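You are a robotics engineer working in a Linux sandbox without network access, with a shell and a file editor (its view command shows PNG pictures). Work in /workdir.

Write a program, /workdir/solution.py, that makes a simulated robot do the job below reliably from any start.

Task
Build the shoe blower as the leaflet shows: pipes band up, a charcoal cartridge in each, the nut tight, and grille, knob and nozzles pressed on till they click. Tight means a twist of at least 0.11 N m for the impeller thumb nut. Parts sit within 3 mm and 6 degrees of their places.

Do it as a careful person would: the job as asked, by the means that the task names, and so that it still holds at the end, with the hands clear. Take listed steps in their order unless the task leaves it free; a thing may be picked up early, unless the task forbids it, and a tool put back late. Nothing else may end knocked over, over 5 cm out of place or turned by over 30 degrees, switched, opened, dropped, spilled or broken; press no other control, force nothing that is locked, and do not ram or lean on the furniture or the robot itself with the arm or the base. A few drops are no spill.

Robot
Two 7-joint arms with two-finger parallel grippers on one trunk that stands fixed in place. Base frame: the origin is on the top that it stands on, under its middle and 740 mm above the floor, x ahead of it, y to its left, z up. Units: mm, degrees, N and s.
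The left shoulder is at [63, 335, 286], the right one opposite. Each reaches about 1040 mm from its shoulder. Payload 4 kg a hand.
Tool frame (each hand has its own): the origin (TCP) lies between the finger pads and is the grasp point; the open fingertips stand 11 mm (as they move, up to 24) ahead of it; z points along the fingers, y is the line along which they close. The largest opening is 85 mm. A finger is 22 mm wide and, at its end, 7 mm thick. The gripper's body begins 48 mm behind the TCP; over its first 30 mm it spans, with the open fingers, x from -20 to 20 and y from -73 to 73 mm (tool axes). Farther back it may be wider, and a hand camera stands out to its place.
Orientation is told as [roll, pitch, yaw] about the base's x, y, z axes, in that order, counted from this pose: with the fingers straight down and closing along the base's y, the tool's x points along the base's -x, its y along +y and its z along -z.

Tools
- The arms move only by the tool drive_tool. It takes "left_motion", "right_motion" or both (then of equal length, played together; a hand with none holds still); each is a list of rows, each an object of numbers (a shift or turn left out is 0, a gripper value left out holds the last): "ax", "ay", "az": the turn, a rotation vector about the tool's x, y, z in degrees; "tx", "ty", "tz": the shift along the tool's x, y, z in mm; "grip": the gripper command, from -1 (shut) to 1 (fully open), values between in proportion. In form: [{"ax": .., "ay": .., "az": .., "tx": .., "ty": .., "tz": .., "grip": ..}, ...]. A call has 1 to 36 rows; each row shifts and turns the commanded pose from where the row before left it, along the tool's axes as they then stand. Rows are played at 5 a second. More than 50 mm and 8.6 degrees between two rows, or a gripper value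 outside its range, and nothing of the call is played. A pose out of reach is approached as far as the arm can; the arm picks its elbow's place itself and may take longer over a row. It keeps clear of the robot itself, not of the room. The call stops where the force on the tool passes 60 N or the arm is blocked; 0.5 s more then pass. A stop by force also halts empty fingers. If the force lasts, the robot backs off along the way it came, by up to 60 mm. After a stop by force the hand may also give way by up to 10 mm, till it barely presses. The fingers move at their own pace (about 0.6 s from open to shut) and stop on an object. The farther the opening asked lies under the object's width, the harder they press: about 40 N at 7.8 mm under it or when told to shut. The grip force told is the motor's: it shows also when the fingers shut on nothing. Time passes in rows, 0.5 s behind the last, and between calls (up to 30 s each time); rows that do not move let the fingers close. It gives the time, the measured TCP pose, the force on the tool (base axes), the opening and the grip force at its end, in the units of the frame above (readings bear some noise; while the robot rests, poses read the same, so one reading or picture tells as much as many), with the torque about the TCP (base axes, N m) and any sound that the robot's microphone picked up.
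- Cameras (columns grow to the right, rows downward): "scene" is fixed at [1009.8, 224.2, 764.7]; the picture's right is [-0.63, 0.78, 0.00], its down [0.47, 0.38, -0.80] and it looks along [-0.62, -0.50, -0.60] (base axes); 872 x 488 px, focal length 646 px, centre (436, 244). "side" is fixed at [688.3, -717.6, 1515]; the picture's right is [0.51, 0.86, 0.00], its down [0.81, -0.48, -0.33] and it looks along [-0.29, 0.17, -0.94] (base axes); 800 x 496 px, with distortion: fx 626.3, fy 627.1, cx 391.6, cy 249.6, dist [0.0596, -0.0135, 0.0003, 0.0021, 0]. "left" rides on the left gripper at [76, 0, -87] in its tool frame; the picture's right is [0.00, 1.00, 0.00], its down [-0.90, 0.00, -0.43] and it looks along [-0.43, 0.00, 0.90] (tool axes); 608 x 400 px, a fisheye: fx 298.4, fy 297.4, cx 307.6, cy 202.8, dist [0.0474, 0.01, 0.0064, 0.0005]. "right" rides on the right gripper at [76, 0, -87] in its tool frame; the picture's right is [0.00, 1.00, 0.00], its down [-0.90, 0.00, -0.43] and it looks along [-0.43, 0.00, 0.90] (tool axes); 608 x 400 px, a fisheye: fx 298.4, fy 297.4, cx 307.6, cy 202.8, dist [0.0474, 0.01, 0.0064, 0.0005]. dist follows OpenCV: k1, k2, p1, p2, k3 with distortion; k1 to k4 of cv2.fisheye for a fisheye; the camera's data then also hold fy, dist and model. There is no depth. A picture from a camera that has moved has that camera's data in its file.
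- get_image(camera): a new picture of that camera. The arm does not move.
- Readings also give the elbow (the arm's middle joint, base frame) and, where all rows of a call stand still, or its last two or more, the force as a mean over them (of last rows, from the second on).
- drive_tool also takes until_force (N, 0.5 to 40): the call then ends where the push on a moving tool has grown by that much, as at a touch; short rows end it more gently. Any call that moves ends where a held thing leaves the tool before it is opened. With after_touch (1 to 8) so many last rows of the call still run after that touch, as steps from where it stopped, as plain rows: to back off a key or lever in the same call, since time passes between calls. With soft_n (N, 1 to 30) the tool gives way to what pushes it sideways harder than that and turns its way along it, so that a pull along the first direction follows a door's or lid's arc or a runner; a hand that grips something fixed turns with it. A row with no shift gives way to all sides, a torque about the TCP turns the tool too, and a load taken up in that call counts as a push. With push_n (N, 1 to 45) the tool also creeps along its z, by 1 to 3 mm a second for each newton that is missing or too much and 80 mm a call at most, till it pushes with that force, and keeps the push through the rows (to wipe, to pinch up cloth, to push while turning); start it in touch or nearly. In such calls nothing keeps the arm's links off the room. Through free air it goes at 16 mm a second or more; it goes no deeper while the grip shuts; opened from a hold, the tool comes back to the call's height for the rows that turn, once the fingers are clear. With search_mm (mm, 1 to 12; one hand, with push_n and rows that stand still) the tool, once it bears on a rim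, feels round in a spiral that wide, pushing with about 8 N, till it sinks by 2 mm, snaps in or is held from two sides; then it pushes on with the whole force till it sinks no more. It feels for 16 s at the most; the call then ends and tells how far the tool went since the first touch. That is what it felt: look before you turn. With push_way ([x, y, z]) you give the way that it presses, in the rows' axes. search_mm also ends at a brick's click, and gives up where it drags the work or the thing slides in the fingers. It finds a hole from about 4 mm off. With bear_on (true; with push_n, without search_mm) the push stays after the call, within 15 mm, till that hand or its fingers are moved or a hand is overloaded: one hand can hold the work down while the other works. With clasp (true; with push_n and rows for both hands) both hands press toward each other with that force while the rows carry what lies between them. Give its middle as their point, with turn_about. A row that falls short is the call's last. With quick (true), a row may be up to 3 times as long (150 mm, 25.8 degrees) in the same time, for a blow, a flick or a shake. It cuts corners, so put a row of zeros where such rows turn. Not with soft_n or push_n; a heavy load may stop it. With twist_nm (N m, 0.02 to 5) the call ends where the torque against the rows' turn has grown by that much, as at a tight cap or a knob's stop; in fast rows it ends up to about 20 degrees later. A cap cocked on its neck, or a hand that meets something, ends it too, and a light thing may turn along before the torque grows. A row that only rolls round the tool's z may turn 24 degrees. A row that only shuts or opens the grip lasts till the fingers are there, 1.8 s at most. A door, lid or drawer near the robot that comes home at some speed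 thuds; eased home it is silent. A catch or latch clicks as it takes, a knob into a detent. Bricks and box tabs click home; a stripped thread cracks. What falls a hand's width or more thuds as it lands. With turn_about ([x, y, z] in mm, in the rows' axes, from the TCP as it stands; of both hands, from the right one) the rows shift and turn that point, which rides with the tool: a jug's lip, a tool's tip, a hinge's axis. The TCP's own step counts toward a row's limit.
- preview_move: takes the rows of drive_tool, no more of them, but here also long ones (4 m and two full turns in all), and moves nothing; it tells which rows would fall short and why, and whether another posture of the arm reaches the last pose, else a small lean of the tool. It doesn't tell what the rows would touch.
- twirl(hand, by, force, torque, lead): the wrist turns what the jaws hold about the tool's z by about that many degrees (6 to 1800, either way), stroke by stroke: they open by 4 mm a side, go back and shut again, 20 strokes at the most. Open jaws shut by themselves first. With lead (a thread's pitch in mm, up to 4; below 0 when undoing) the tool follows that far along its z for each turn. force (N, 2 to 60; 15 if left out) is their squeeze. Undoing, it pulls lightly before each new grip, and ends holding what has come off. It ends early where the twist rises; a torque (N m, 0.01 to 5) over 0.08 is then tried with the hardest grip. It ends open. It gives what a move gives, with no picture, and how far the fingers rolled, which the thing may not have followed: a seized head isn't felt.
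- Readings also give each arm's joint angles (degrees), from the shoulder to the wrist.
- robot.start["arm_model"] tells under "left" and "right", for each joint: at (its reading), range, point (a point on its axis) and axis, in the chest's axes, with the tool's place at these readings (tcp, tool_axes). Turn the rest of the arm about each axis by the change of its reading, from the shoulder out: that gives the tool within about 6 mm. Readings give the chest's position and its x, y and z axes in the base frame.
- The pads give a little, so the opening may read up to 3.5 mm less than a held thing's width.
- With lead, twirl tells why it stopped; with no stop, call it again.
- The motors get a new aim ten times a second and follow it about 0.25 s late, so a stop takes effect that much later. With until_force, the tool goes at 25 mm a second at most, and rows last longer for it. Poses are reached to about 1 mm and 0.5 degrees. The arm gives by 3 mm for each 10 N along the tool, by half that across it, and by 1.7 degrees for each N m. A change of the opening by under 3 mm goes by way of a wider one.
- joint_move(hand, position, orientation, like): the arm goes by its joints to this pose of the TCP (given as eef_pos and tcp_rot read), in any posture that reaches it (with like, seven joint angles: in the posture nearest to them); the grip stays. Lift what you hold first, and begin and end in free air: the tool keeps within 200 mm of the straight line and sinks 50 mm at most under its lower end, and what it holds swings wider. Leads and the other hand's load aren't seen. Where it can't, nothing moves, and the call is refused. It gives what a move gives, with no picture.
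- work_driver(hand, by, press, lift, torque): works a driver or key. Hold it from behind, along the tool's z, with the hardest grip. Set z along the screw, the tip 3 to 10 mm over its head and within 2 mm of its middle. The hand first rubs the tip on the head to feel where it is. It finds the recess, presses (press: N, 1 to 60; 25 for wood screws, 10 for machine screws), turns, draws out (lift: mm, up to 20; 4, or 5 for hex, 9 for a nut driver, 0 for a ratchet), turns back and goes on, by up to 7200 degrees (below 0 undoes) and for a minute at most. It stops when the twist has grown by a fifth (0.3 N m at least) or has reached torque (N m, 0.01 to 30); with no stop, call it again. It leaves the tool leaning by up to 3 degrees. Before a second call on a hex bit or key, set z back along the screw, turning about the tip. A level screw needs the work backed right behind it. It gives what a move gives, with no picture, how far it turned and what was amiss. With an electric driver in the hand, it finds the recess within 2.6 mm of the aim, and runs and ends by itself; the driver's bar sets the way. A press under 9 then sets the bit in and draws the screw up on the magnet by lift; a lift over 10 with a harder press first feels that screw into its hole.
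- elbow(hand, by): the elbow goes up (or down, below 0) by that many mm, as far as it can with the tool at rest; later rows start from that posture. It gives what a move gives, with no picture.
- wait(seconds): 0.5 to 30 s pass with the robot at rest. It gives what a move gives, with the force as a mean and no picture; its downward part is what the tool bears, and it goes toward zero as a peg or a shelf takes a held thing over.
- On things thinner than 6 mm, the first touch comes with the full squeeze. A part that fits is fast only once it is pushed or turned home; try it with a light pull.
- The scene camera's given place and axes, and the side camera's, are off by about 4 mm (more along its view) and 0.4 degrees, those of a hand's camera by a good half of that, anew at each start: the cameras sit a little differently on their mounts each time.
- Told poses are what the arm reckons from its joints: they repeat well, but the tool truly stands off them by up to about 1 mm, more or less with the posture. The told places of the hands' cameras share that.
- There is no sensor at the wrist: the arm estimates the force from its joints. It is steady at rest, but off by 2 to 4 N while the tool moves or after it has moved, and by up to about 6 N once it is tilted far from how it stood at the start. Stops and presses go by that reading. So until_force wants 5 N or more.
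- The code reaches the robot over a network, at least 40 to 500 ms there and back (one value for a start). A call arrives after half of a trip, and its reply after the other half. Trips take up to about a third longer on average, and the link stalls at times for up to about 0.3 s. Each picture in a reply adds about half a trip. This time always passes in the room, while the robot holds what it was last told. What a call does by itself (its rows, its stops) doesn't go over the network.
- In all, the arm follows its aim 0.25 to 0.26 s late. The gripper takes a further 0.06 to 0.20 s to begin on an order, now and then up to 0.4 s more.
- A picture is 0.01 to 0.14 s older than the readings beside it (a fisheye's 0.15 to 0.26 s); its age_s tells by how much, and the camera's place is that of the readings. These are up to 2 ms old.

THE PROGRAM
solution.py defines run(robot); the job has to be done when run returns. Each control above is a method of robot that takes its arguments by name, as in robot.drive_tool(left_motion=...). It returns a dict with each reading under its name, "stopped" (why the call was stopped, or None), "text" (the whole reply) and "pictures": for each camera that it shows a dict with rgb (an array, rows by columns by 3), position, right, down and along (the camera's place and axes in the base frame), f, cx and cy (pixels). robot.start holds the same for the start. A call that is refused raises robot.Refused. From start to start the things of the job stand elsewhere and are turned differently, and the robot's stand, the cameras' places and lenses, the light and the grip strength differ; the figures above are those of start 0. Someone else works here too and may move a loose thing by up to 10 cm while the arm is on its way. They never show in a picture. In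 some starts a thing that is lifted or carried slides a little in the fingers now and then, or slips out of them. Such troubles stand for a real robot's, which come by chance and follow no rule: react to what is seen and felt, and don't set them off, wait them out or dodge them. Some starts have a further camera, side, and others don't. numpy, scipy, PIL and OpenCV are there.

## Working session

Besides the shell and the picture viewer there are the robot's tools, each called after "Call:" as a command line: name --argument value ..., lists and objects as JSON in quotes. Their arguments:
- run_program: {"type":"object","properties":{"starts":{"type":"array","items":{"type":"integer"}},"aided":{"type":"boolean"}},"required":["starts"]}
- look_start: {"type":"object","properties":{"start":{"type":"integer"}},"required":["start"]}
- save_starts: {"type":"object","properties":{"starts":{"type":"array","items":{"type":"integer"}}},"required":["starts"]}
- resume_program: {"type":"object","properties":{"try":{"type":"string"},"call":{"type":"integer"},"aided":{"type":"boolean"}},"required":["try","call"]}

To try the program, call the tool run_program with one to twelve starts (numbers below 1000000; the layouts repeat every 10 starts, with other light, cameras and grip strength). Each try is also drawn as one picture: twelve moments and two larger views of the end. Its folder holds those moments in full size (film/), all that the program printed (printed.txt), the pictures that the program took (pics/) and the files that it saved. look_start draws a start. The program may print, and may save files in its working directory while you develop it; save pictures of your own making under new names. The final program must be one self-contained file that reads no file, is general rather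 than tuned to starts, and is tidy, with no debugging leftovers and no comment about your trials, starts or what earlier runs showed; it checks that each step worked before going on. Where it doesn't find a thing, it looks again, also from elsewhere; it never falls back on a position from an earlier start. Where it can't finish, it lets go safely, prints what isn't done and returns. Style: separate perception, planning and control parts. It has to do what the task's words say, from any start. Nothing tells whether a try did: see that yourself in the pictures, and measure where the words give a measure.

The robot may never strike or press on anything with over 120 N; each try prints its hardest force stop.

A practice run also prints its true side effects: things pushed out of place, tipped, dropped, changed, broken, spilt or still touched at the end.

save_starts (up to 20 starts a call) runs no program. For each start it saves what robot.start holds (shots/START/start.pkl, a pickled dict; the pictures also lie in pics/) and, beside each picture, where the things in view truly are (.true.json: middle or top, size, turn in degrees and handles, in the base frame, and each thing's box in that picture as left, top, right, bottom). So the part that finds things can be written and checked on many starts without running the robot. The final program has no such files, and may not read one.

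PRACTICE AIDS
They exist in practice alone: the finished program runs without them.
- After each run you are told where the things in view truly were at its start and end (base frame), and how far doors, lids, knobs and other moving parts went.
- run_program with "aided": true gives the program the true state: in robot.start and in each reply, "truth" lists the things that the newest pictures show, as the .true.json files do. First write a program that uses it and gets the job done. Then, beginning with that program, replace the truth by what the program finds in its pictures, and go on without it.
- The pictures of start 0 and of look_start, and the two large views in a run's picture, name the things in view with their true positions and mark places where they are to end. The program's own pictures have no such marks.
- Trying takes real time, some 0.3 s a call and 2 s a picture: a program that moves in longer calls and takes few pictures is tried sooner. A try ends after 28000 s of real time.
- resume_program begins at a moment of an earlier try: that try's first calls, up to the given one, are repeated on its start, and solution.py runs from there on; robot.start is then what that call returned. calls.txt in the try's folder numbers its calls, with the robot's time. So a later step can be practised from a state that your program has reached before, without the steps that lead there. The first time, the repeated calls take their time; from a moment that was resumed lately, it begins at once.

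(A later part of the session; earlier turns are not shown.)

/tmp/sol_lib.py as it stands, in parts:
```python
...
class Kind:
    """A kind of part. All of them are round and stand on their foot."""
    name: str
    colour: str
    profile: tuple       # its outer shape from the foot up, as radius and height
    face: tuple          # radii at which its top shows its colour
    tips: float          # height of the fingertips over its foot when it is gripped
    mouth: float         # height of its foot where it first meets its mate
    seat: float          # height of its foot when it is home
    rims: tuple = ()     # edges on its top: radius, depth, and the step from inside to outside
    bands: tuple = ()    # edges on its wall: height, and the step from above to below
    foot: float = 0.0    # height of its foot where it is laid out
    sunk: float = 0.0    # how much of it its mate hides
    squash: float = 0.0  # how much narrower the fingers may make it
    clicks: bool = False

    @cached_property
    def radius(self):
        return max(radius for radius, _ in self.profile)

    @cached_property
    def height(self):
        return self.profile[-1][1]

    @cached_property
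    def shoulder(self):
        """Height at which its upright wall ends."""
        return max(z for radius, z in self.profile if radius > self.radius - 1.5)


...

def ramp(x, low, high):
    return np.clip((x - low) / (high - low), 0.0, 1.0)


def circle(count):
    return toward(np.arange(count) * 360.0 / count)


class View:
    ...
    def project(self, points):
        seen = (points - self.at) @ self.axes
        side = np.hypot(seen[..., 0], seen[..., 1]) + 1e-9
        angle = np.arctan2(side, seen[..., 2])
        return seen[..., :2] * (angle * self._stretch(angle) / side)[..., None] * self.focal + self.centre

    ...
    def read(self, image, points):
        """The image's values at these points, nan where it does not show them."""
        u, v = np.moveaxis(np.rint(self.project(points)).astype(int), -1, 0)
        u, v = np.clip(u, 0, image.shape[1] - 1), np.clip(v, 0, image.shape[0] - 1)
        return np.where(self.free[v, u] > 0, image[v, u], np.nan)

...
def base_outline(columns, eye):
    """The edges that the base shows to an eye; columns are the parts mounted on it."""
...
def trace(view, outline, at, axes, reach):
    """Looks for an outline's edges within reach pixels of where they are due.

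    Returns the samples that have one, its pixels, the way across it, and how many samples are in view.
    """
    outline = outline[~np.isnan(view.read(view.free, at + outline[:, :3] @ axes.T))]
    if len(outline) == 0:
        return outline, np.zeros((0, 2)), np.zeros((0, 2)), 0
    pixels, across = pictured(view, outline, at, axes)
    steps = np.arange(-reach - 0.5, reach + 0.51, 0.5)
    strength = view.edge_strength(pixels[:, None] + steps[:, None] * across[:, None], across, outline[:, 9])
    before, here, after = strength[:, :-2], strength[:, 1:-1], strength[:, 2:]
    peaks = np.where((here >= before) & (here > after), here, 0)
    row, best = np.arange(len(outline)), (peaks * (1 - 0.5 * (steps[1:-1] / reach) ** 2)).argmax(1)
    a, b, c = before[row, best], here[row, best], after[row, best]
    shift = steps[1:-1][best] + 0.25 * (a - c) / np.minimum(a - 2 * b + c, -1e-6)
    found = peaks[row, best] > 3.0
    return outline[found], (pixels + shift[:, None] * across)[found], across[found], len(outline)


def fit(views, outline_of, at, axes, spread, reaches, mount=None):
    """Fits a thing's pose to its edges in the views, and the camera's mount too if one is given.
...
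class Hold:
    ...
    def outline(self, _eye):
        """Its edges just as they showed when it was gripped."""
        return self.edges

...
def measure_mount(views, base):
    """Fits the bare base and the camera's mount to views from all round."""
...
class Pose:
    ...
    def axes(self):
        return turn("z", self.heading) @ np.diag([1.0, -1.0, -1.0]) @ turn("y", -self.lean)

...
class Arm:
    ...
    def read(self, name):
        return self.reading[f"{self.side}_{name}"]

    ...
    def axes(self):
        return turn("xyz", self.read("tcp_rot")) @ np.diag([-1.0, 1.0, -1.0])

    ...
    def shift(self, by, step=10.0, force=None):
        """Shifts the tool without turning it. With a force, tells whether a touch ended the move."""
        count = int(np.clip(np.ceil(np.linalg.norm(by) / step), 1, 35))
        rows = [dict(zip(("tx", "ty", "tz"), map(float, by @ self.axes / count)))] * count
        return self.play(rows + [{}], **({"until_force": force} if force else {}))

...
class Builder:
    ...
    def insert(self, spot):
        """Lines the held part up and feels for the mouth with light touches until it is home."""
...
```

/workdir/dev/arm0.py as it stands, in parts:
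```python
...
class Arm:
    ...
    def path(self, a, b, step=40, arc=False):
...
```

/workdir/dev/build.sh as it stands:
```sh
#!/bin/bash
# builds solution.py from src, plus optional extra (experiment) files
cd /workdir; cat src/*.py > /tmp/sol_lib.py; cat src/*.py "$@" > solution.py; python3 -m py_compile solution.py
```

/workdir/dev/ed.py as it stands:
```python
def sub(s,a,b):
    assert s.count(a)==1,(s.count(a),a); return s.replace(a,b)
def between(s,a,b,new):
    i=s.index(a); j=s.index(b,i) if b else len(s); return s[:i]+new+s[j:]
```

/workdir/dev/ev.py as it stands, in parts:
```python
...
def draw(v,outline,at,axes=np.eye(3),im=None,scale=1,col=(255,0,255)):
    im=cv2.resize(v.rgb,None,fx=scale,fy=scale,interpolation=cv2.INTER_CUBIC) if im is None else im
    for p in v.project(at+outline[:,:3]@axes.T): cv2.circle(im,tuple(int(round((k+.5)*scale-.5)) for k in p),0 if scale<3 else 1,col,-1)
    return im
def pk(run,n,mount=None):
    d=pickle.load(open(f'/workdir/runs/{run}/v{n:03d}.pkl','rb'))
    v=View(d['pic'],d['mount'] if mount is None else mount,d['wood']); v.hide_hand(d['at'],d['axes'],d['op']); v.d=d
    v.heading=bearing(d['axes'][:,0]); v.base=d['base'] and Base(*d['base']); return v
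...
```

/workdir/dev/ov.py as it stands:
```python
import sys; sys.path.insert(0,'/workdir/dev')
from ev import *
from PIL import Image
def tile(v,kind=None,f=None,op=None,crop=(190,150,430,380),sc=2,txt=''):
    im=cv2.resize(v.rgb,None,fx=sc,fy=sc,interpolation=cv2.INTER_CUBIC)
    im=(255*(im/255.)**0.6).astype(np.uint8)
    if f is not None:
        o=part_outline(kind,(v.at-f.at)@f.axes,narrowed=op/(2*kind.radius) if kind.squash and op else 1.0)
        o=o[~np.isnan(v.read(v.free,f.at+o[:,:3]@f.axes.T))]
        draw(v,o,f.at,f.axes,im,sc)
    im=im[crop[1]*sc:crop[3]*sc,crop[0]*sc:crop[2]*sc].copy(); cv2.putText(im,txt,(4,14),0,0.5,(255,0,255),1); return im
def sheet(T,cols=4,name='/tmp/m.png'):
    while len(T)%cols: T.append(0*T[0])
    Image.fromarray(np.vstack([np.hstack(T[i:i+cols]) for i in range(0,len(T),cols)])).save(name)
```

```bash
cd /workdir; cut -c1-200 runs/014_start10/log.txt | head -150
```

```text
BUILD
    t8 36rows -> [339.9 549.6 400.2] h83 l-0.3 F[2.3, 2.2, -0.8] Tz0.05 op85.2/0.0  
    t10 5rows -> [299.7 570.8 400.3] h105 l-0.0 F[1.9, 0.1, -0.4] Tz0.06 op85.2/0.0  
CALIBRATE
FIND_BASE
    t16 28rows -> [ 460.1 -330.1  329.1] h0 l-0.2 F[-0.1, 0.7, 0.0] Tz0.13 op85.2/0.2  
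  pic 1
      base [ 235.96 -323.79    1.84] s0.87 v0.90 yaw 80.95 off [3.26 0.51]
    t23 21rows -> [ 234.7 -323.   200. ] h-133 l-0.0 F[1.1, 1.0, 0.3] Tz-0.03 op85.2/0.1  
  pic 2
    t27 15rows -> [ 235.7 -323.8  199.9] h-43 l0.5 F[0.6, 1.0, 0.0] Tz0.01 op85.2/0.0  
  pic 3
    t32 15rows -> [ 236.6 -323.7  200.8] h47 l-0.3 F[0.6, 0.8, 0.4] Tz-0.05 op85.2/0.1  
  pic 4
    t36 16rows -> [ 236.7 -323.8  199.5] h137 l-0.2 F[0.0, 0.2, 0.7] Tz-0.02 op85.2/0.0  
  pic 5
      base [ 239.42 -330.65    1.07] s0.95 v0.82 yaw 80.84 off [ 3.46 -6.87]
      base [ 238.07 -325.1     0.77] s0.89 v0.94 yaw 80.83 off [ 2.12 -1.31]
      base [ 232.37 -326.26    0.83] s0.96 v0.93 yaw 80.91 off [-3.59 -2.47]
      base [ 233.64 -332.04    0.91] s0.92 v0.95 yaw 80.83 off [-2.32 -8.25]
      mount [ 235.87 -328.51    0.04] s0.96 v0.91 [ 2.99 -1.66  0.62 -0.12  0.23  0.08]
SURVEY [impeller,nut,cowl,filter pad,grille,knob,pipe,cartridge,nozzle]
    t42 22rows -> [ 459.5 -329.1  329.7] h0 l0.0 F[-0.9, 1.1, 0.4] Tz0.02 op85.2/0.0  
  pic 6
      note imp(375,-555)1.0 nut(443,-547)1.0 fil(234,-664)1.0 noz(276,-47)1.0 car(435,46)0.9 noz(304,18)0.8 car(392,40)0.8 car(379,-133)0.7 car(378,-37)0.6 cow(296,-548)0.5 | lacks ['cow-1', 'fil-1', 
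MOUNT_PART impeller (-45.0, -38.0)
FETCH impeller (-45.0, -38.0)
APPROACH impeller (-45.0, -38.0)
      plan impeller@[ 375. -555.] pose[ 377. -556.   28.]h-35l8 roll 0
    t48 14rows -> [ 377.2 -556.6   98.4] h-35 l8.1 F[1.5, 2.6, 0.3] Tz0.02 op85.2/0.1  
  pic 7
      note nut(442,-547)2.0 imp(375,-554)2.0 cow(293,-549)1.0 | lacks ['cow-1', 'fil-1', 'car-4', 'noz-2']
      plan impeller@[ 375. -554.] pose[ 377. -555.   28.]h-35l8 roll 0
    t51 5rows -> [ 376.5 -554.4   53.9] h-35 l8.1 F[1.2, 0.1, 0.7] Tz0.0 op60.0/0.0  
  pic 8
      part impeller [ 374.48 -553.89    0.03] s0.90 v1.00 off [-0.23 -0.17  0.03] <impeller [375.0, -553.0] z0.0 t0>
    t52 2rows -> [ 376.9 -555.6   54. ] h-35 l8.1 F[0.5, 1.3, 1.7] Tz0.03 op60.4/0.0  
    t55 7rows until_force=9.0 -> [ 376.2 -555.5   27.6] h-35 l8.1 F[1.5, 0.6, 1.3] Tz0.04 op60.0/0.1  
    t56 2rows -> [ 376.1 -555.3   27.8] h-35 l8.0 F[1.7, 2.1, 1.2] Tz0.0 op44.4/20.6  
  pic 9
      grip [ 373.68 -554.2     0.08] off [-0.48 -0.72  0.08] 142
    t59 7rows -> [ 375.7 -555.5   83. ] h-35 l8.0 F[0.5, 0.0, -0.8] Tz0.05 op44.4/21.0  
  pic 10
      held [ 373.11 -554.23   54.64] tilt -0.0  <impeller [373.0, -554.0] z55.0 t0>
INSERT (-45.0, -38.0)
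HOVER (-45.0, -38.0)
    t63 13rows -> [ 254.4 -374.8  172.7] h-14 l7.9 F[1.3, 1.5, 0.4] Tz0.0 op44.4/20.7  
  pic 11
      held [ 251.78 -375.02  144.6 ] tilt -0.2  <impeller [252.0, -374.0] z145.0 t0>
      base [ 236.02 -328.75    0.32] s0.94 v0.59 yaw 80.87 off [ 0.16 -0.23]
LINE_UP (-45.0, -38.0) [ 266.4 -379.2   90. ]
    t66 5rows -> [ 269.  -379.7  125. ] h-14 l7.9 F[0.3, 1.4, 1.1] Tz0.15 op44.4/21.3  
  pic 12
      held [ 266.33 -379.99   97.15] tilt -0.1  <impeller [266.0, -379.0] z97.0 t0>
      base [ 235.89 -328.77    0.37] s0.88 v0.43 yaw 80.83 off [-0.13 -0.03]
    t68 2rows -> [ 269.5 -378.4  125.4] h-14 l7.9 F[-0.3, 1.2, 0.3] Tz0.12 op44.4/21.0  
  pic 13
      held [ 266.53 -378.71   97.14] tilt -0.1  <impeller [267.0, -378.0] z97.0 t0>
      base [ 235.77 -328.92    0.36] s0.92 v0.44 yaw 80.84 off [-0.12 -0.15]
    t69 2rows -> [ 268.5 -379.1  125.3] h-14 l7.9 F[0.0, 1.3, 0.5] Tz0.1 op44.4/21.4  
  pic 14
      held [ 265.52 -379.1    96.95] tilt -0.1  <impeller [266.0, -379.0] z97.0 t0>
      base [ 235.58 -328.72    0.26] s0.94 v0.43 yaw 80.84 off [-0.19  0.21]
LOWER 9.0
    t75 24rows until_force=9.0 -> [ 269.3 -379.    88.9] h-13 l7.9 F[1.0, 0.9, 2.4] Tz-0.2 op44.4/21.4 stopped in row 21 : FORCE 
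  pic 15
      held [ 266.29 -379.3    60.77] tilt -0.1  <impeller [266.0, -379.0] z61.0 t0>
RELEASE
    t77 1rows -> [ 269.3 -379.    88.9] h-13 l7.9 F[0.8, 0.6, 1.7] Tz-0.18 op59.7/0.0  
    t78 3rows -> [ 269.1 -379.7  127.5] h-14 l7.9 F[-0.2, 1.9, 0.1] Tz0.1 op59.7/0.0  
  pic 16
      part impeller [ 266.97 -379.33   60.92] s0.77 v1.00 off [ 1.04 -0.14 -0.08] <impeller [266.0, -379.0] z61.0 t0>
MOUNT_PART nut (-45.0, -38.0)
FETCH nut (-45.0, -38.0)
APPROACH nut (-45.0, -38.0)
      plan nut@[ 442. -547.] pose[ 445. -549.   28.]h-30l8 roll 0
    t83 14rows -> [ 444.7 -548.    91.8] h-29 l8.2 F[2.6, -0.5, 1.1] Tz0.09 op85.2/0.1  
  pic 17
      note nut(442,-548)2.0 | lacks ['cow-1', 'fil-1', 'car-4', 'noz-2']
      plan nut@[ 442. -548.] pose[ 444. -549.   28.]h-30l8 roll 0
    t86 5rows -> [ 444.2 -549.3   47.8] h-30 l7.6 F[1.0, 0.4, 0.3] Tz0.03 op35.5/0.1  
  pic 18
      part nut [ 441.96 -547.6     0.04] s0.72 v1.00 off [0.01 0.07 0.04] <nut [442.0, -547.0] z0.0 t0>
    t88 5rows until_force=9.0 -> [ 444.9 -549.4   28.1] h-30 l7.7 F[1.1, 1.7, 0.5] Tz-0.01 op35.5/0.1  
    t90 2rows -> [ 445.  -549.4   28.2] h-30 l7.6 F[1.5, 1.5, -0.1] Tz0.0 op21.6/20.9  
  pic 19
      grip [ 441.18 -547.73    0.02] off [-0.62 -0.51  0.02] 35
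    t92 7rows -> [ 444.9 -549.4   83.2] h-30 l7.6 F[1.7, -0.4, -0.3] Tz-0.09 op21.6/20.7  
  pic 20
      held [ 440.99 -547.83   54.71] tilt -0.0  <nut [441.0, -548.0] z55.0 t0>
INSERT (-45.0, -38.0)
HOVER (-45.0, -38.0)
    t97 14rows -> [ 256.2 -376.3  174.3] h-14 l8.0 F[1.2, 1.3, 1.3] Tz-0.15 op21.6/21.0  
  pic 21
      held [ 251.95 -375.7   146.09] tilt 0.4  <nut [253.0, -375.0] z146.0 t0>
      base [ 235.94 -328.47    0.54] s0.93 v0.64 yaw 80.83 off [0.36 0.25]
LINE_UP (-45.0, -38.0) [ 266.28 -378.95   90.  ]
    t99 5rows -> [ 270.6 -379.9  125.1] h-14 l8.0 F[1.6, 0.8, 0.1] Tz0.08 op21.6/20.7  
  pic 22
      held [ 266.01 -379.23   97.11] tilt 0.4  <impeller [266.0, -379.0] z61.0 t0> <nut [267.0, -379.0] z97.0 t0>
      base [ 235.78 -328.66    0.55] s0.97 v0.45 yaw 80.94 off [-0.16 -0.19]
LOWER 9.0
    t102 13rows until_force=9.0 -> [ 271.2 -379.8  117.3] h-14 l8.0 F[0.9, 1.4, 1.1] Tz0.0 op21.6/21.0 stopped in row 7 : FORCE 
  pic 23
      held [ 266.96 -379.69   89.27] tilt 0.4  <impeller [266.0, -379.0] z61.0 t0> <nut [267.0, -379.0] z89.0 t5>
    t104 2rows -> [ 271.2 -379.2  121.2] h-14 l8.0 F[2.2, 1.4, 0.2] Tz-0.02 op21.2/20.6  
  pic 24
      held [ 266.75 -378.92   92.68] tilt 0.4  <impeller [266.0, -379.0] z61.0 t0> <nut [267.0, -378.0] z92.0 t5>
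    t106 2rows -> [ 271.1 -379.2  121.2] h-14 l8.0 F[2.3, 1.3, 0.0] Tz-0.03 op21.2/20.7  
LOWER 9.0
    t108 10rows until_force=9.0 -> [ 270.  -379.4  112.7] h-14 l7.6 F[2.1, 1.2, 2.4] Tz0.01 op21.2/21.1 stopped in row 7 : FORCE 
  pic 25
      held [ 265.6  -379.24   84.34] tilt -0.1  <impeller [267.0, -379.0] z61.0 t0> <nut [266.0, -379.0] z85.0 t0>
RELEASE
    t110 1rows -> [ 270.5 -379.2  112.7] h-14 l7.6 F[1.6, 0.8, 0.0] Tz-0.07 op35.5/0.1  
    t112 3rows -> [ 270.4 -379.4  146.4] h-14 l7.5 F[0.4, 1.5, 1.0] Tz-0.05 op35.5/0.1  
  pic 26
      part nut [ 266.25 -379.29   85.04] s0.81 v1.00 off [ 0.03 -0.21  0.04] <impeller [267.0, -379.0] z61.0 t0> <nut [266.0, -379.0] z85.0 t0>
TIGHTEN
    t113 2rows -> [ 269.5 -379.9  152.7] h-14 l8.2 F[1.0, 1.1, -1.0] Tz0.03 op35.5/0.0  
  pic 27
      base [ 235.84 -328.75    0.48] s0.97 v0.52 yaw 80.89 off [ 0.06 -0.09]
    t117 10rows -> [ 267.8 -377.1  127.2] h47 l7.8 F[0.8, 1.4, 1.0] Tz0.0 op35.5/0.0  
    t119 7rows until_force=9.0 -> [ 268.8 -377.9  107.1] h47 l7.9 F[1.2, 1.3, 1.9] Tz0.0 op35.5/0.1  
    t120 1rows -> [ 267.9 -377.2  107.3] h47 l7.9 F[-1.6, 2.7, 1.1] Tz-0.05 op21.2/20.9  
    t125 17rows twist_nm=0.2 -> [ 266.9 -380.9  107. ] h-74 l7.8 F[-3.5, 4.8, 1.4] Tz0.01 op21.2/21.3  
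    t127 1rows -> [ 266.9 -380.9  107. ] h-74 l7.8 F[-0.1, 1.4, 0.1] Tz0.01 op35.5/0.0  
    t132 18rows -> [ 269.7 -378.2  106.9] h47 l7.7 F[1.2, 0.3, 0.5] Tz0.07 op35.5/0.1  
    t133 1rows -> [ 267.8 -377.1  106.7] h47 l7.8 F[-1.7, 3.7, 2.1] Tz0.03 op21.2/21.0  
    t138 17rows twist_nm=0.2 -> [ 266.9 -380.9  106.5] h-73 l8.1 F[-1.7, 8.7, 0.1] Tz-0.06 op21.2/20.7  
    t140 1rows -> [ 266.9 -380.9  106.5] h-73 l8.2 F[0.8, 1.9, 0.4] Tz-0.05 op35.5/0.2  
    t144 17rows -> [ 271.3 -379.9  108. ] h47 l8.0 F[1.1, 1.5, 0.6] Tz-0.07 op35.5/0.0  
    t145 1rows -> [ 267.7 -377.4  107.6] h47 l8.2 F[-3.6, 8.7, 2.2] Tz-0.13 op21.2/20.7  
    t150 17rows twist_nm=0.2 -> [ 266.8 -380.6  107.2] h-73 l8.1 F[-4.0, 8.7, 2.1] Tz-0.17 op21.2/20.8  
    t151 1rows -> [ 266.7 -380.6  107.2] h-73 l8.1 F[1.8, 1.4, 0.7] Tz-0.2 op35.5/0.1  
    t155 17rows -> [ 272.4 -381.1  107.5] h46 l8.1 F[0.8, 1.9, 1.2] Tz-0.1 op35.5/0.1  
    t157 1rows -> [ 267.  -378.2  107.2] h47 l8.4 F[-7.3, 10.9, 1.0] Tz-0.05 op21.2/20.6  
    t161 17rows twist_nm=0.2 -> [ 266.8 -379.9  106.9] h-73 l8.6 F[-7.2, 9.9, 0.3] Tz-0.05 op21.2/20.5  
    t163 1rows -> [ 266.7 -379.9  106.9] h-73 l8.6 F[1.1, 1.5, -0.3] Tz-0.11 op35.5/0.0  
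    t168 17rows -> [ 273.6 -381.6  107.9] h47 l8.2 F[-0.9, 3.8, -0.8] Tz-0.06 op36.4/1.3  
    t169 1rows -> [ 267.7 -378.   107.7] h47 l8.6 F[-8.6, 12.4, 2.6] Tz-0.06 op21.2/20.9  
    t173 17rows twist_nm=0.2 -> [ 267.4 -381.1  107.2] h-73 l8.5 F[-11.1, 9.4, 4.8] Tz-0.01 op21.2/21.0  
    t175 1rows -> [ 267.3 -381.1  107.2] h-73 l8.5 F[0.6, 1.0, -1.1] Tz-0.01 op35.5/0.1  
    t179 17rows -> [ 274.8 -381.3  107.1] h46 l7.9 F[-1.3, 3.4, 0.2] Tz-0.09 op36.4/1.6  
    t181 1rows -> [ 268.6 -378.3  107.4] h46 l8.3 F[-7.8, 13.6, 4.0] Tz-0.08 op21.2/20.7  
    t186 17rows twist_nm=0.2 -> [ 267.7 -382.4  106.9] h-73 l8.2 F[-9.0, 6.9, 5.7] Tz0.1 op21.2/20.3  
    t188 1rows -> [ 267.6 -382.4  106.9] h-73 l8.2 F[1.2, 1.6, 0.8] Tz0.07 op35.5/0.1  
    t192 17rows -> [ 275.2 -381.2  107. ] h46 l7.8 F[1.8, 1.5, 1.1] Tz-0.11 op35.5/0.3  
    t194 1rows -> [ 269.6 -377.4  107. ] h46 l8.0 F[-6.0, 10.6, 2.8] Tz-0.01 op21.6/21.0  
    t197 17rows twist_nm=0.2 -> [ 270.  -382.4  106.6] h-39 l8.0 F[0.5, 1.4, 2.6] Tz0.07 op21.6/20.7 stopped in row 13 : the torque grew by the amount asked 
```

```bash
cd /workdir; cut -c1-200 runs/014_start10/log.txt | sed -n '151,260p' | grep -v ' 1rows' ; cat runs/014_start10/printed.txt; tail -30 runs/014_start10/calls.txt | cut -c1-200
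```

```text
    t202 13rows -> [ 269.  -376.8  107. ] h46 l8.2 F[2.2, 0.5, -0.6] Tz-0.02 op35.5/0.2  
    t208 17rows twist_nm=0.2 -> [ 268.1 -383.   106.9] h-73 l8.1 F[4.8, -0.9, 1.3] Tz0.18 op21.6/20.1  
    t214 17rows -> [ 267.3 -375.7  107. ] h47 l8.1 F[0.1, 0.7, 2.2] Tz0.01 op35.5/0.0  
    t220 17rows twist_nm=0.2 -> [ 268.2 -382.9  107.1] h-74 l7.8 F[8.1, -2.1, 1.2] Tz0.06 op21.6/20.9  
    t226 18rows -> [ 264.8 -374.4  106.9] h47 l8.0 F[0.3, 0.1, 0.6] Tz0.01 op35.5/0.0  
    t232 17rows twist_nm=0.2 -> [ 267.5 -383.   107. ] h-73 l7.9 F[9.9, -2.2, 0.3] Tz-0.13 op21.2/20.1  
    t238 17rows -> [ 264.3 -373.5  107.4] h47 l8.5 F[2.7, 1.1, 0.4] Tz-0.12 op35.5/0.0  
    t244 17rows twist_nm=0.2 -> [ 267.6 -383.   107.4] h-74 l8.3 F[9.8, -1.9, 4.0] Tz0.0 op21.2/20.5  
    t251 18rows -> [ 263.1 -373.4  105.9] h47 l8.3 F[0.4, -0.3, -0.4] Tz-0.02 op36.0/0.5  
    t257 17rows twist_nm=0.2 -> [ 265.5 -382.9  106.7] h-73 l7.8 F[10.6, -2.5, 0.9] Tz-0.18 op21.2/20.6  
    t263 17rows -> [ 263.4 -373.2  107. ] h47 l8.3 F[0.2, 0.4, -1.1] Tz-0.08 op35.5/0.1  
    t269 17rows twist_nm=0.2 -> [ 266.  -383.7  106.9] h-74 l7.9 F[5.1, -5.3, 1.7] Tz-0.03 op21.2/20.7  
    t275 18rows -> [ 265.6 -372.9  106.8] h47 l8.2 F[1.4, 1.0, 0.6] Tz-0.15 op35.5/0.0  
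    t282 17rows twist_nm=0.2 -> [ 266.  -384.3  106.8] h-74 l7.6 F[4.1, -6.4, 0.6] Tz0.05 op21.2/20.7  
    t288 18rows -> [ 266.5 -372.6  106.2] h47 l7.7 F[1.7, 0.7, 0.3] Tz-0.13 op35.5/0.0  
    t294 17rows twist_nm=0.2 -> [ 266.6 -385.5  106.7] h-74 l7.7 F[1.1, -8.2, 0.8] Tz0.0 op21.2/20.2  
    t300 18rows -> [ 266.2 -371.8  107.2] h47 l7.6 F[1.3, 1.2, 0.5] Tz-0.02 op35.5/0.0  
    t306 17rows twist_nm=0.2 -> [ 266.7 -385.6  107.4] h-74 l7.2 F[2.1, -11.3, 3.9] Tz0.05 op21.2/21.4  
    t312 18rows -> [ 266.  -371.6  106.4] h47 l7.6 F[0.6, 1.1, 0.5] Tz-0.06 op35.5/0.1  
    t319 17rows twist_nm=0.2 -> [ 265.8 -385.6  106.7] h-74 l7.5 F[2.7, -10.5, 1.1] Tz0.05 op21.2/20.6  
    t325 18rows -> [ 266.2 -371.4  107.5] h47 l7.7 F[0.7, 1.6, 0.4] Tz-0.03 op35.5/0.2  
    t332 17rows twist_nm=0.2 -> [ 265.6 -385.7  107.3] h-74 l7.5 F[0.2, -14.0, 3.7] Tz-0.04 op21.2/21.9  
    t338 18rows -> [ 267.  -371.7  106.3] h47 l7.7 F[0.4, 1.0, 1.6] Tz-0.15 op35.5/0.1  
    t344 17rows twist_nm=0.2 -> [ 265.7 -385.9  106.6] h-74 l7.5 F[-1.3, -11.7, 0.9] Tz0.1 op21.2/20.8  
    t350 18rows -> [ 267.1 -371.5  107.3] h47 l7.5 F[0.2, 0.9, 0.8] Tz0.1 op35.5/0.0  
    t356 17rows twist_nm=0.2 -> [ 266.6 -381.3  107.3] h-35 l8.4 F[1.3, 1.2, 1.5] Tz-0.08 op21.6/20.7 stopped in row 13 : the torque grew by the amount asked 
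    t361 12rows -> [ 268.7 -377.4  107.7] h46 l8.1 F[0.3, 1.4, 2.0] Tz0.02 op35.5/0.0  
    t366 17rows twist_nm=0.2 -> [ 270.1 -384.2  107.1] h-36 l7.5 F[0.3, 1.7, 1.0] Tz-0.09 op21.6/20.1 stopped in row 13 : the torque grew by the amount asked 
    t370 5rows -> [ 270.4 -384.6  142.9] h-36 l7.5 F[0.0, 2.5, 0.1] Tz-0.08 op36.0/0.1  
  pic 28
      base [ 233.83 -329.06    0.42] s0.95 v0.55 yaw 80.21 off [-2.01 -0.3 ]
      part nut [ 263.67 -380.08   79.02] s0.78 v1.00 off [ 0.04 -0.21  0.02] <impeller [264.0, -379.0] z61.0 t0> <nut [264.0, -379.0] z79.0 t0>
LEAVE
    t375 12rows -> [ 459.7 -329.8  330.1] h0 l-0.2 F[0.5, 0.8, -0.9] Tz0.02 op84.8/0.1  
END real 465 cpu 5 pics 28
122 293.9 s drive_tool
123 295.8 s drive_tool
124 300.3 s drive_tool
125 301.6 s drive_tool
126 305.9 s drive_tool
127 307.6 s drive_tool
128 312.0 s drive_tool
129 313.5 s drive_tool
130 319.1 s drive_tool
131 320.9 s drive_tool
132 325.4 s drive_tool
133 326.8 s drive_tool
134 331.9 s drive_tool
135 333.6 s drive_tool
136 338.1 s drive_tool
137 339.6 s drive_tool
138 343.9 s drive_tool
139 345.7 s drive_tool
140 350.1 s drive_tool
141 351.6 s drive_tool
142 356.0 s drive_tool
143 357.5 s drive_tool
144 360.8 s drive_tool
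145 362.2 s drive_tool
146 366.4 s drive_tool
147 367.8 s drive_tool
148 369.7 s drive_tool
149 370.1 s get_image
150 371.6 s drive_tool
151 374.8 s drive_tool
```

```bash
cd /workdir; cat > /tmp/a.py <<'E'
import sys; sys.path.insert(0,'/workdir/dev')
from ov import *
T=[]
for run,n in (('014_start12',2),('014_start12',14),('014_start10',2),('014_start10',4)):
    v=pk(run,n); T.append(v.rgb)
sheet(T,2)
E
python3 /tmp/a.py
```

```text
(no output)
```

View /tmp/m.png

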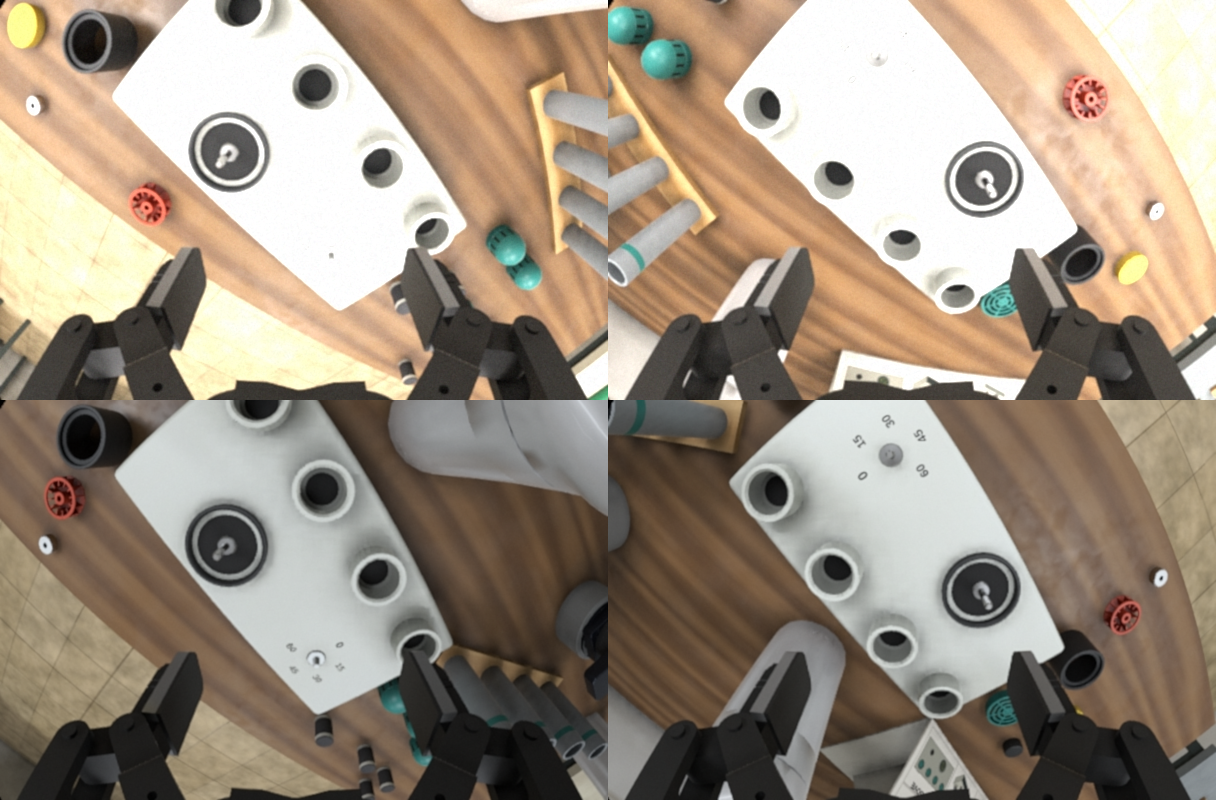

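```bash
cd /workdir; grep -rh "rolled\|twist at" runs/00[6-9]*/log.txt runs/01[0-2]*/log.txt 2>/dev/null | cut -c1-420 | sort | uniq | head -12; grep -ho "op[0-9.]*/[0-9.]*" runs/013_start*/log.txt | head -0; for r in runs/013_start* runs/014*; do echo $r $(grep -o "op2[0-9.]*/[0-9.]*" $r/log.txt | head -2); done
cat > /tmp/a.py <<'E'
import sys; sys.path.insert(0,'/workdir/dev')
from ov import *
T=[]
for s in range(20):
    f=glob.glob(f'/workdir/shots/{s}/pics/*right.png')[0]
    im=np.array(Image.open(f))[...,:3]; t=cv2.resize(im,(304,200),interpolation=cv2.INTER_AREA); cv2.putText(t,str(s),(4,16),0,.6,(255,0,255),2); T.append(t)
sheet(T,5)
E
python3 /tmp/a.py
```

```text
      TEXT clock: 163.7 / fingers rolled: 360.0 / strokes: 3
      TEXT clock: 195.3 / fingers rolled: 360.0 / strokes: 3
      TEXT clock: 226.8 / fingers rolled: 360.0 / strokes: 3
      TEXT clock: 258.5 / fingers rolled: 360.0 / strokes: 3
      TEXT clock: 324.4 / fingers rolled: 712.0 / strokes: 6 / stopped: the twist at the wrist rose to the torque asked for
      TEXT clock: 336.1 / fingers rolled: 2.0 / strokes: 2 / stopped: the twist at the wrist rose to the torque asked for
      TEXT clock: 348.0 / fingers rolled: 2.0 / strokes: 2 / stopped: the twist at the wrist rose to the torque asked for
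      TEXT clock: 360.0 / fingers rolled: 2.0 / strokes: 2 / stopped: the twist at the wrist rose to the torque asked for
      TEXT clock: 376.0 / fingers rolled: 90.0 / strokes: 2
      TEXT clock: 390.4 / fingers rolled: 90.0 / strokes: 2
      TEXT clock: 411.0 / fingers rolled: 90.0 / strokes: 2
    t181  by=1800 force=15 torque=0.22 lead=1.0 -> [ 501.6 -181.6  110. ] h-191 l0.6 F[0.0, -0.2, 1.0] op32.4/0.0  {'fingers rolled': 930.0, 'strokes': 6}
runs/013_start0 op21.6/39.8 op21.6/39.9
runs/013_start1 op22.1/43.6 op22.1/43.1
runs/013_start2 op21.4/22.4 op21.4/22.7
runs/013_start3 op22.0/40.0 op22.0/39.5
runs/014_start10 op21.6/20.9 op21.6/20.7
runs/014_start12
```

View /tmp/m.png

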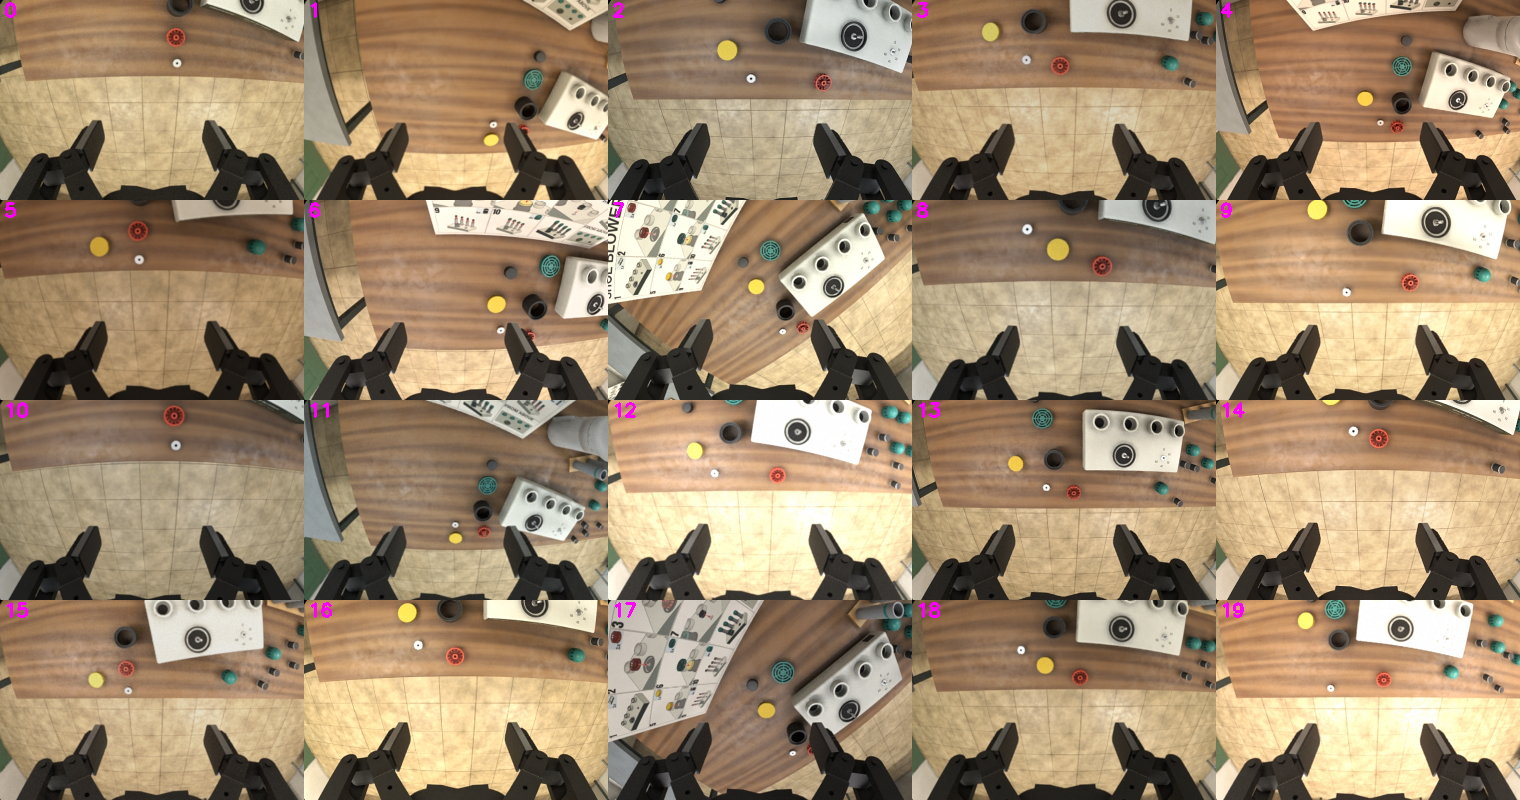

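```bash
cd /workdir; dev/build.sh dev/spy.py; cat > /tmp/a.py <<'E'
import sys; sys.path.insert(0,'/workdir/dev')
from ov import *
T=[]
for run,ns in (('014_start12',(2,3,4,5)),('014_start12',(12,13,14,15))):
    vs=[pk(run,n) for n in ns]; f=measure_mount(vs,vs[0].base); print(f.at,f.support,f.mount,[t['centre'] for t in vs[0].d['truth'] if 'base' in t['name']])
    for v in vs[:2]:
        o=base_outline([],(v.at-f.at)@f.axes)
        s,px,ac,n=trace(v,o,f.at,f.axes,1.5)
        e=((v.project(f.at+s[:,:3]@f.axes.T)-px)*ac).sum(1)
        im=draw(v,o,f.at,f.axes,scale=3,col=(0,0,255))
        for p,k in zip(px,e): cv2.circle(im,tuple(int((q+.5)*3) for q in p),2,(0,200,0) if abs(k)<.7 else (255,0,0) if k>0 else (255,0,255),-1)
        T.append(im[0:960,300:1500]); print(len(s),n,np.percentile(e,[5,25,50,75,95]))
sheet([cv2.resize(t,None,fx=.7,fy=.7,interpolation=cv2.INTER_AREA) for t in T],2)
E
python3 /tmp/a.py
```

```text
[ 318.82 -354.61    0.01] 0.7626494940202392 [ 2.17  0.42  0.29  0.06  0.05 -0.01] [[318.0, -355.0, 45.0]]
526 528 [-0.3  -0.02  0.32  0.62  1.1 ]
534 534 [-0.48 -0.08  0.24  0.64  1.27]
[ 318.99 -354.68    0.01] 0.6632888070013818 [1.54 0.42 0.72 0.09 0.14 0.04] [[318.0, -355.0, 45.0]]
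524 530 [-0.25 -0.    0.3   0.76  1.37]
523 531 [-0.32 -0.01  0.39  0.88  1.38]
```

View /tmp/m.png

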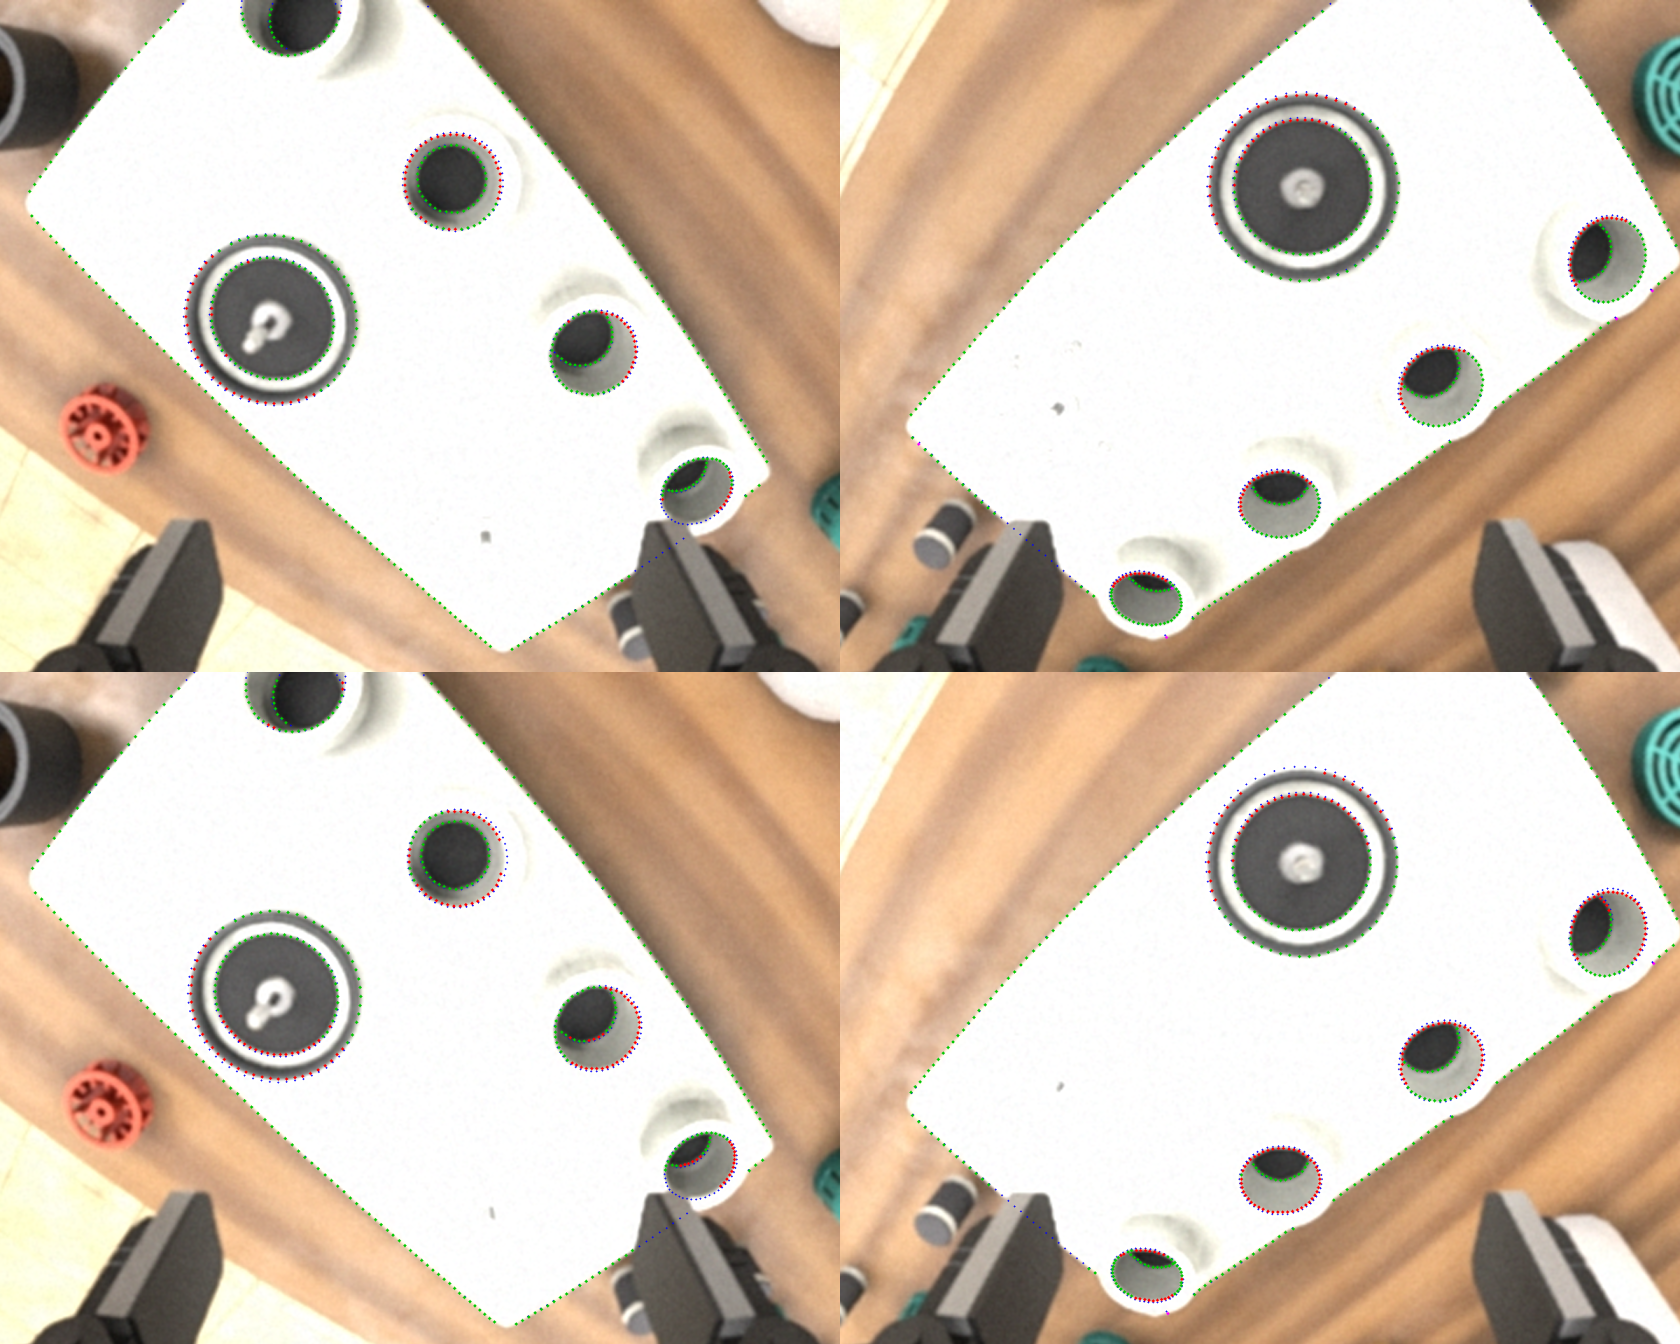

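```bash
cd /workdir; cat > /tmp/p.py <<'E'
import sys; sys.path.insert(0,'/workdir/dev')
from ed import *
f='/workdir/src/20_perception.py'; s=open(f).read()
s=sub(s,'''    @cached_property
    def grain(self):''','''    @cached_property
    def glare(self):
        """How far each pixel is burnt out."""
        return cv2.GaussianBlur(ramp(self.rgb, 240.0, 252.0).mean(-1).astype(np.float32), (0, 0), 0.7)

    @cached_property
    def grain(self):''')
s=sub(s,'''    found = peaks[row, best] > 3.0
    return outline[found], (pixels + shift[:, None] * across)[found], across[found], len(outline)
''','''    found = peaks[row, best] > 3.0
    sides = pixels[:, None] + (shift[:, None] + (-2.5, 2.5))[..., None] * across[:, None]
    shift += BLOOM * np.diff(cv2.remap(view.glare, sides.astype(np.float32), None, cv2.INTER_LINEAR))[:, 0]
    return outline[found], (pixels + shift[:, None] * across)[found], across[found], len(outline)
''')
s=sub(s,'''def ramp(x, low, high):''','''BLOOM = 0.6      # pixels by which a burnt-out surface spreads over its edge


def ramp(x, low, high):''')
open(f,'w').write(s)
E
python3 /tmp/p.py; dev/build.sh dev/spy.py; cat > /tmp/a.py <<'E'
import sys; sys.path.insert(0,'/workdir/dev')
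from ov import *
import sol_lib
for B in (0,0.4,0.6,0.8):
  sol_lib.BLOOM=B; print('BLOOM',B)
  for run,ns in (('014_start12',(2,3,4,5)),('014_start12',(12,13,14,15)),('014_start12',(22,23,24,25)),('014_start12',(42,43,44,45)),('014_start10',(2,3,4,5)),('013_start0',(2,3,4,5)),('013_start1',(2,3,4,5))):
    vs=[pk(run,n,np.zeros(6)) for n in ns]
    if vs[0].base is None: continue
    f=measure_mount(vs,vs[0].base); print(run,f.at,round(f.support,2),f.mount,'glare %.2f'%vs[0].glare.mean(), 'wood', vs[0].wood)
E
python3 /tmp/a.py
```

```text
BLOOM 0
014_start12 [ 318.82 -354.61    0.01] 0.76 [ 2.17  0.42  0.29  0.06  0.05 -0.01] glare 0.30 wood [ 0.27 -0.31  4.91]
014_start12 [ 318.99 -354.68    0.01] 0.66 [1.54 0.42 0.72 0.09 0.14 0.04] glare 0.33 wood [ 0.27 -0.31  4.91]
014_start12 [ 319.03 -354.72    0.  ] 0.75 [ 2.45  0.73  0.23  0.12 -0.01 -0.04] glare 0.28 wood [ 0.27 -0.31  4.91]
014_start12 [ 319.03 -354.83    0.01] 0.7 [2.03 0.24 0.59 0.07 0.09 0.01] glare 0.36 wood [ 0.27 -0.31  4.91]
014_start10 [ 235.87 -328.51    0.04] 0.96 [ 2.99 -1.66  0.62 -0.12  0.23  0.08] glare 0.00 wood [ 0.24 -0.27  4.43]
013_start0 [ 235.8  -327.76   -0.04] 0.96 [ 0.21  2.45 -1.05 -0.24  0.16  0.13] glare 0.03 wood [ 0.28 -0.37  4.56]
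BLOOM 0.4
014_start12 [ 318.61 -354.61   -0.01] 0.96 [ 1.83  0.08 -0.28 -0.    0.11  0.02] glare 0.30 wood [ 0.27 -0.31  4.91]
014_start12 [ 318.9  -354.77   -0.01] 0.9 [ 1.72  0.06 -0.23 -0.02  0.12  0.03] glare 0.33 wood [ 0.27 -0.31  4.91]
014_start12 [ 318.86 -354.67   -0.  ] 0.95 [ 2.16  0.31 -0.4   0.04  0.05 -0.  ] glare 0.28 wood [ 0.27 -0.31  4.91]
014_start12 [ 318.87 -354.77    0.01] 0.91 [ 1.99 -0.34 -0.17 -0.06  0.11  0.  ] glare 0.36 wood [ 0.27 -0.31  4.91]
014_start10 [ 235.87 -328.51    0.04] 0.96 [ 2.99 -1.66  0.62 -0.12  0.23  0.08] glare 0.00 wood [ 0.24 -0.27  4.43]
013_start0 [ 235.79 -327.76   -0.04] 0.96 [ 0.25  2.48 -1.08 -0.24  0.15  0.12] glare 0.03 wood [ 0.28 -0.37  4.56]
BLOOM 0.6
014_start12 [ 318.52 -354.61   -0.02] 0.94 [ 1.98 -0.03 -0.38 -0.02  0.08  0.01] glare 0.30 wood [ 0.27 -0.31  4.91]
014_start12 [ 318.79 -354.73   -0.01] 0.97 [ 1.62 -0.17 -0.33 -0.06  0.15  0.05] glare 0.33 wood [ 0.27 -0.31  4.91]
014_start12 [ 318.78 -354.66   -0.01] 0.95 [ 2.23  0.18 -0.51  0.02  0.03 -0.01] glare 0.28 wood [ 0.27 -0.31  4.91]
014_start12 [ 318.78 -354.77   -0.  ] 0.95 [ 1.85 -0.14 -0.23 -0.01  0.14  0.03] glare 0.36 wood [ 0.27 -0.31  4.91]
014_start10 [ 235.87 -328.51    0.04] 0.96 [ 2.99 -1.66  0.62 -0.12  0.23  0.08] glare 0.00 wood [ 0.24 -0.27  4.43]
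013_start0 [ 235.78 -327.76   -0.04] 0.96 [ 0.26  2.49 -1.1  -0.23  0.15  0.12] glare 0.03 wood [ 0.28 -0.37  4.56]
BLOOM 0.8
014_start12 [ 318.46 -354.61   -0.02] 0.9 [ 2.06 -0.05 -0.59 -0.04  0.06 -0.  ] glare 0.30 wood [ 0.27 -0.31  4.91]
014_start12 [ 318.68 -354.69   -0.01] 0.93 [ 1.65 -0.07 -0.42 -0.04  0.14  0.04] glare 0.33 wood [ 0.27 -0.31  4.91]
014_start12 [ 318.73 -354.65   -0.01] 0.91 [ 2.33  0.2  -0.66  0.02  0.02 -0.02] glare 0.28 wood [ 0.27 -0.31  4.91]
014_start12 [ 318.69 -354.77   -0.01] 0.92 [ 1.91  0.08 -0.35  0.03  0.13  0.03] glare 0.36 wood [ 0.27 -0.31  4.91]
014_start10 [ 235.87 -328.51    0.04] 0.96 [ 2.99 -1.66  0.62 -0.12  0.23  0.08] glare 0.00 wood [ 0.24 -0.27  4.43]
013_start0 [ 235.78 -327.76   -0.04] 0.96 [ 0.28  2.5  -1.11 -0.23  0.15  0.12] glare 0.03 wood [ 0.28 -0.37  4.56]
```

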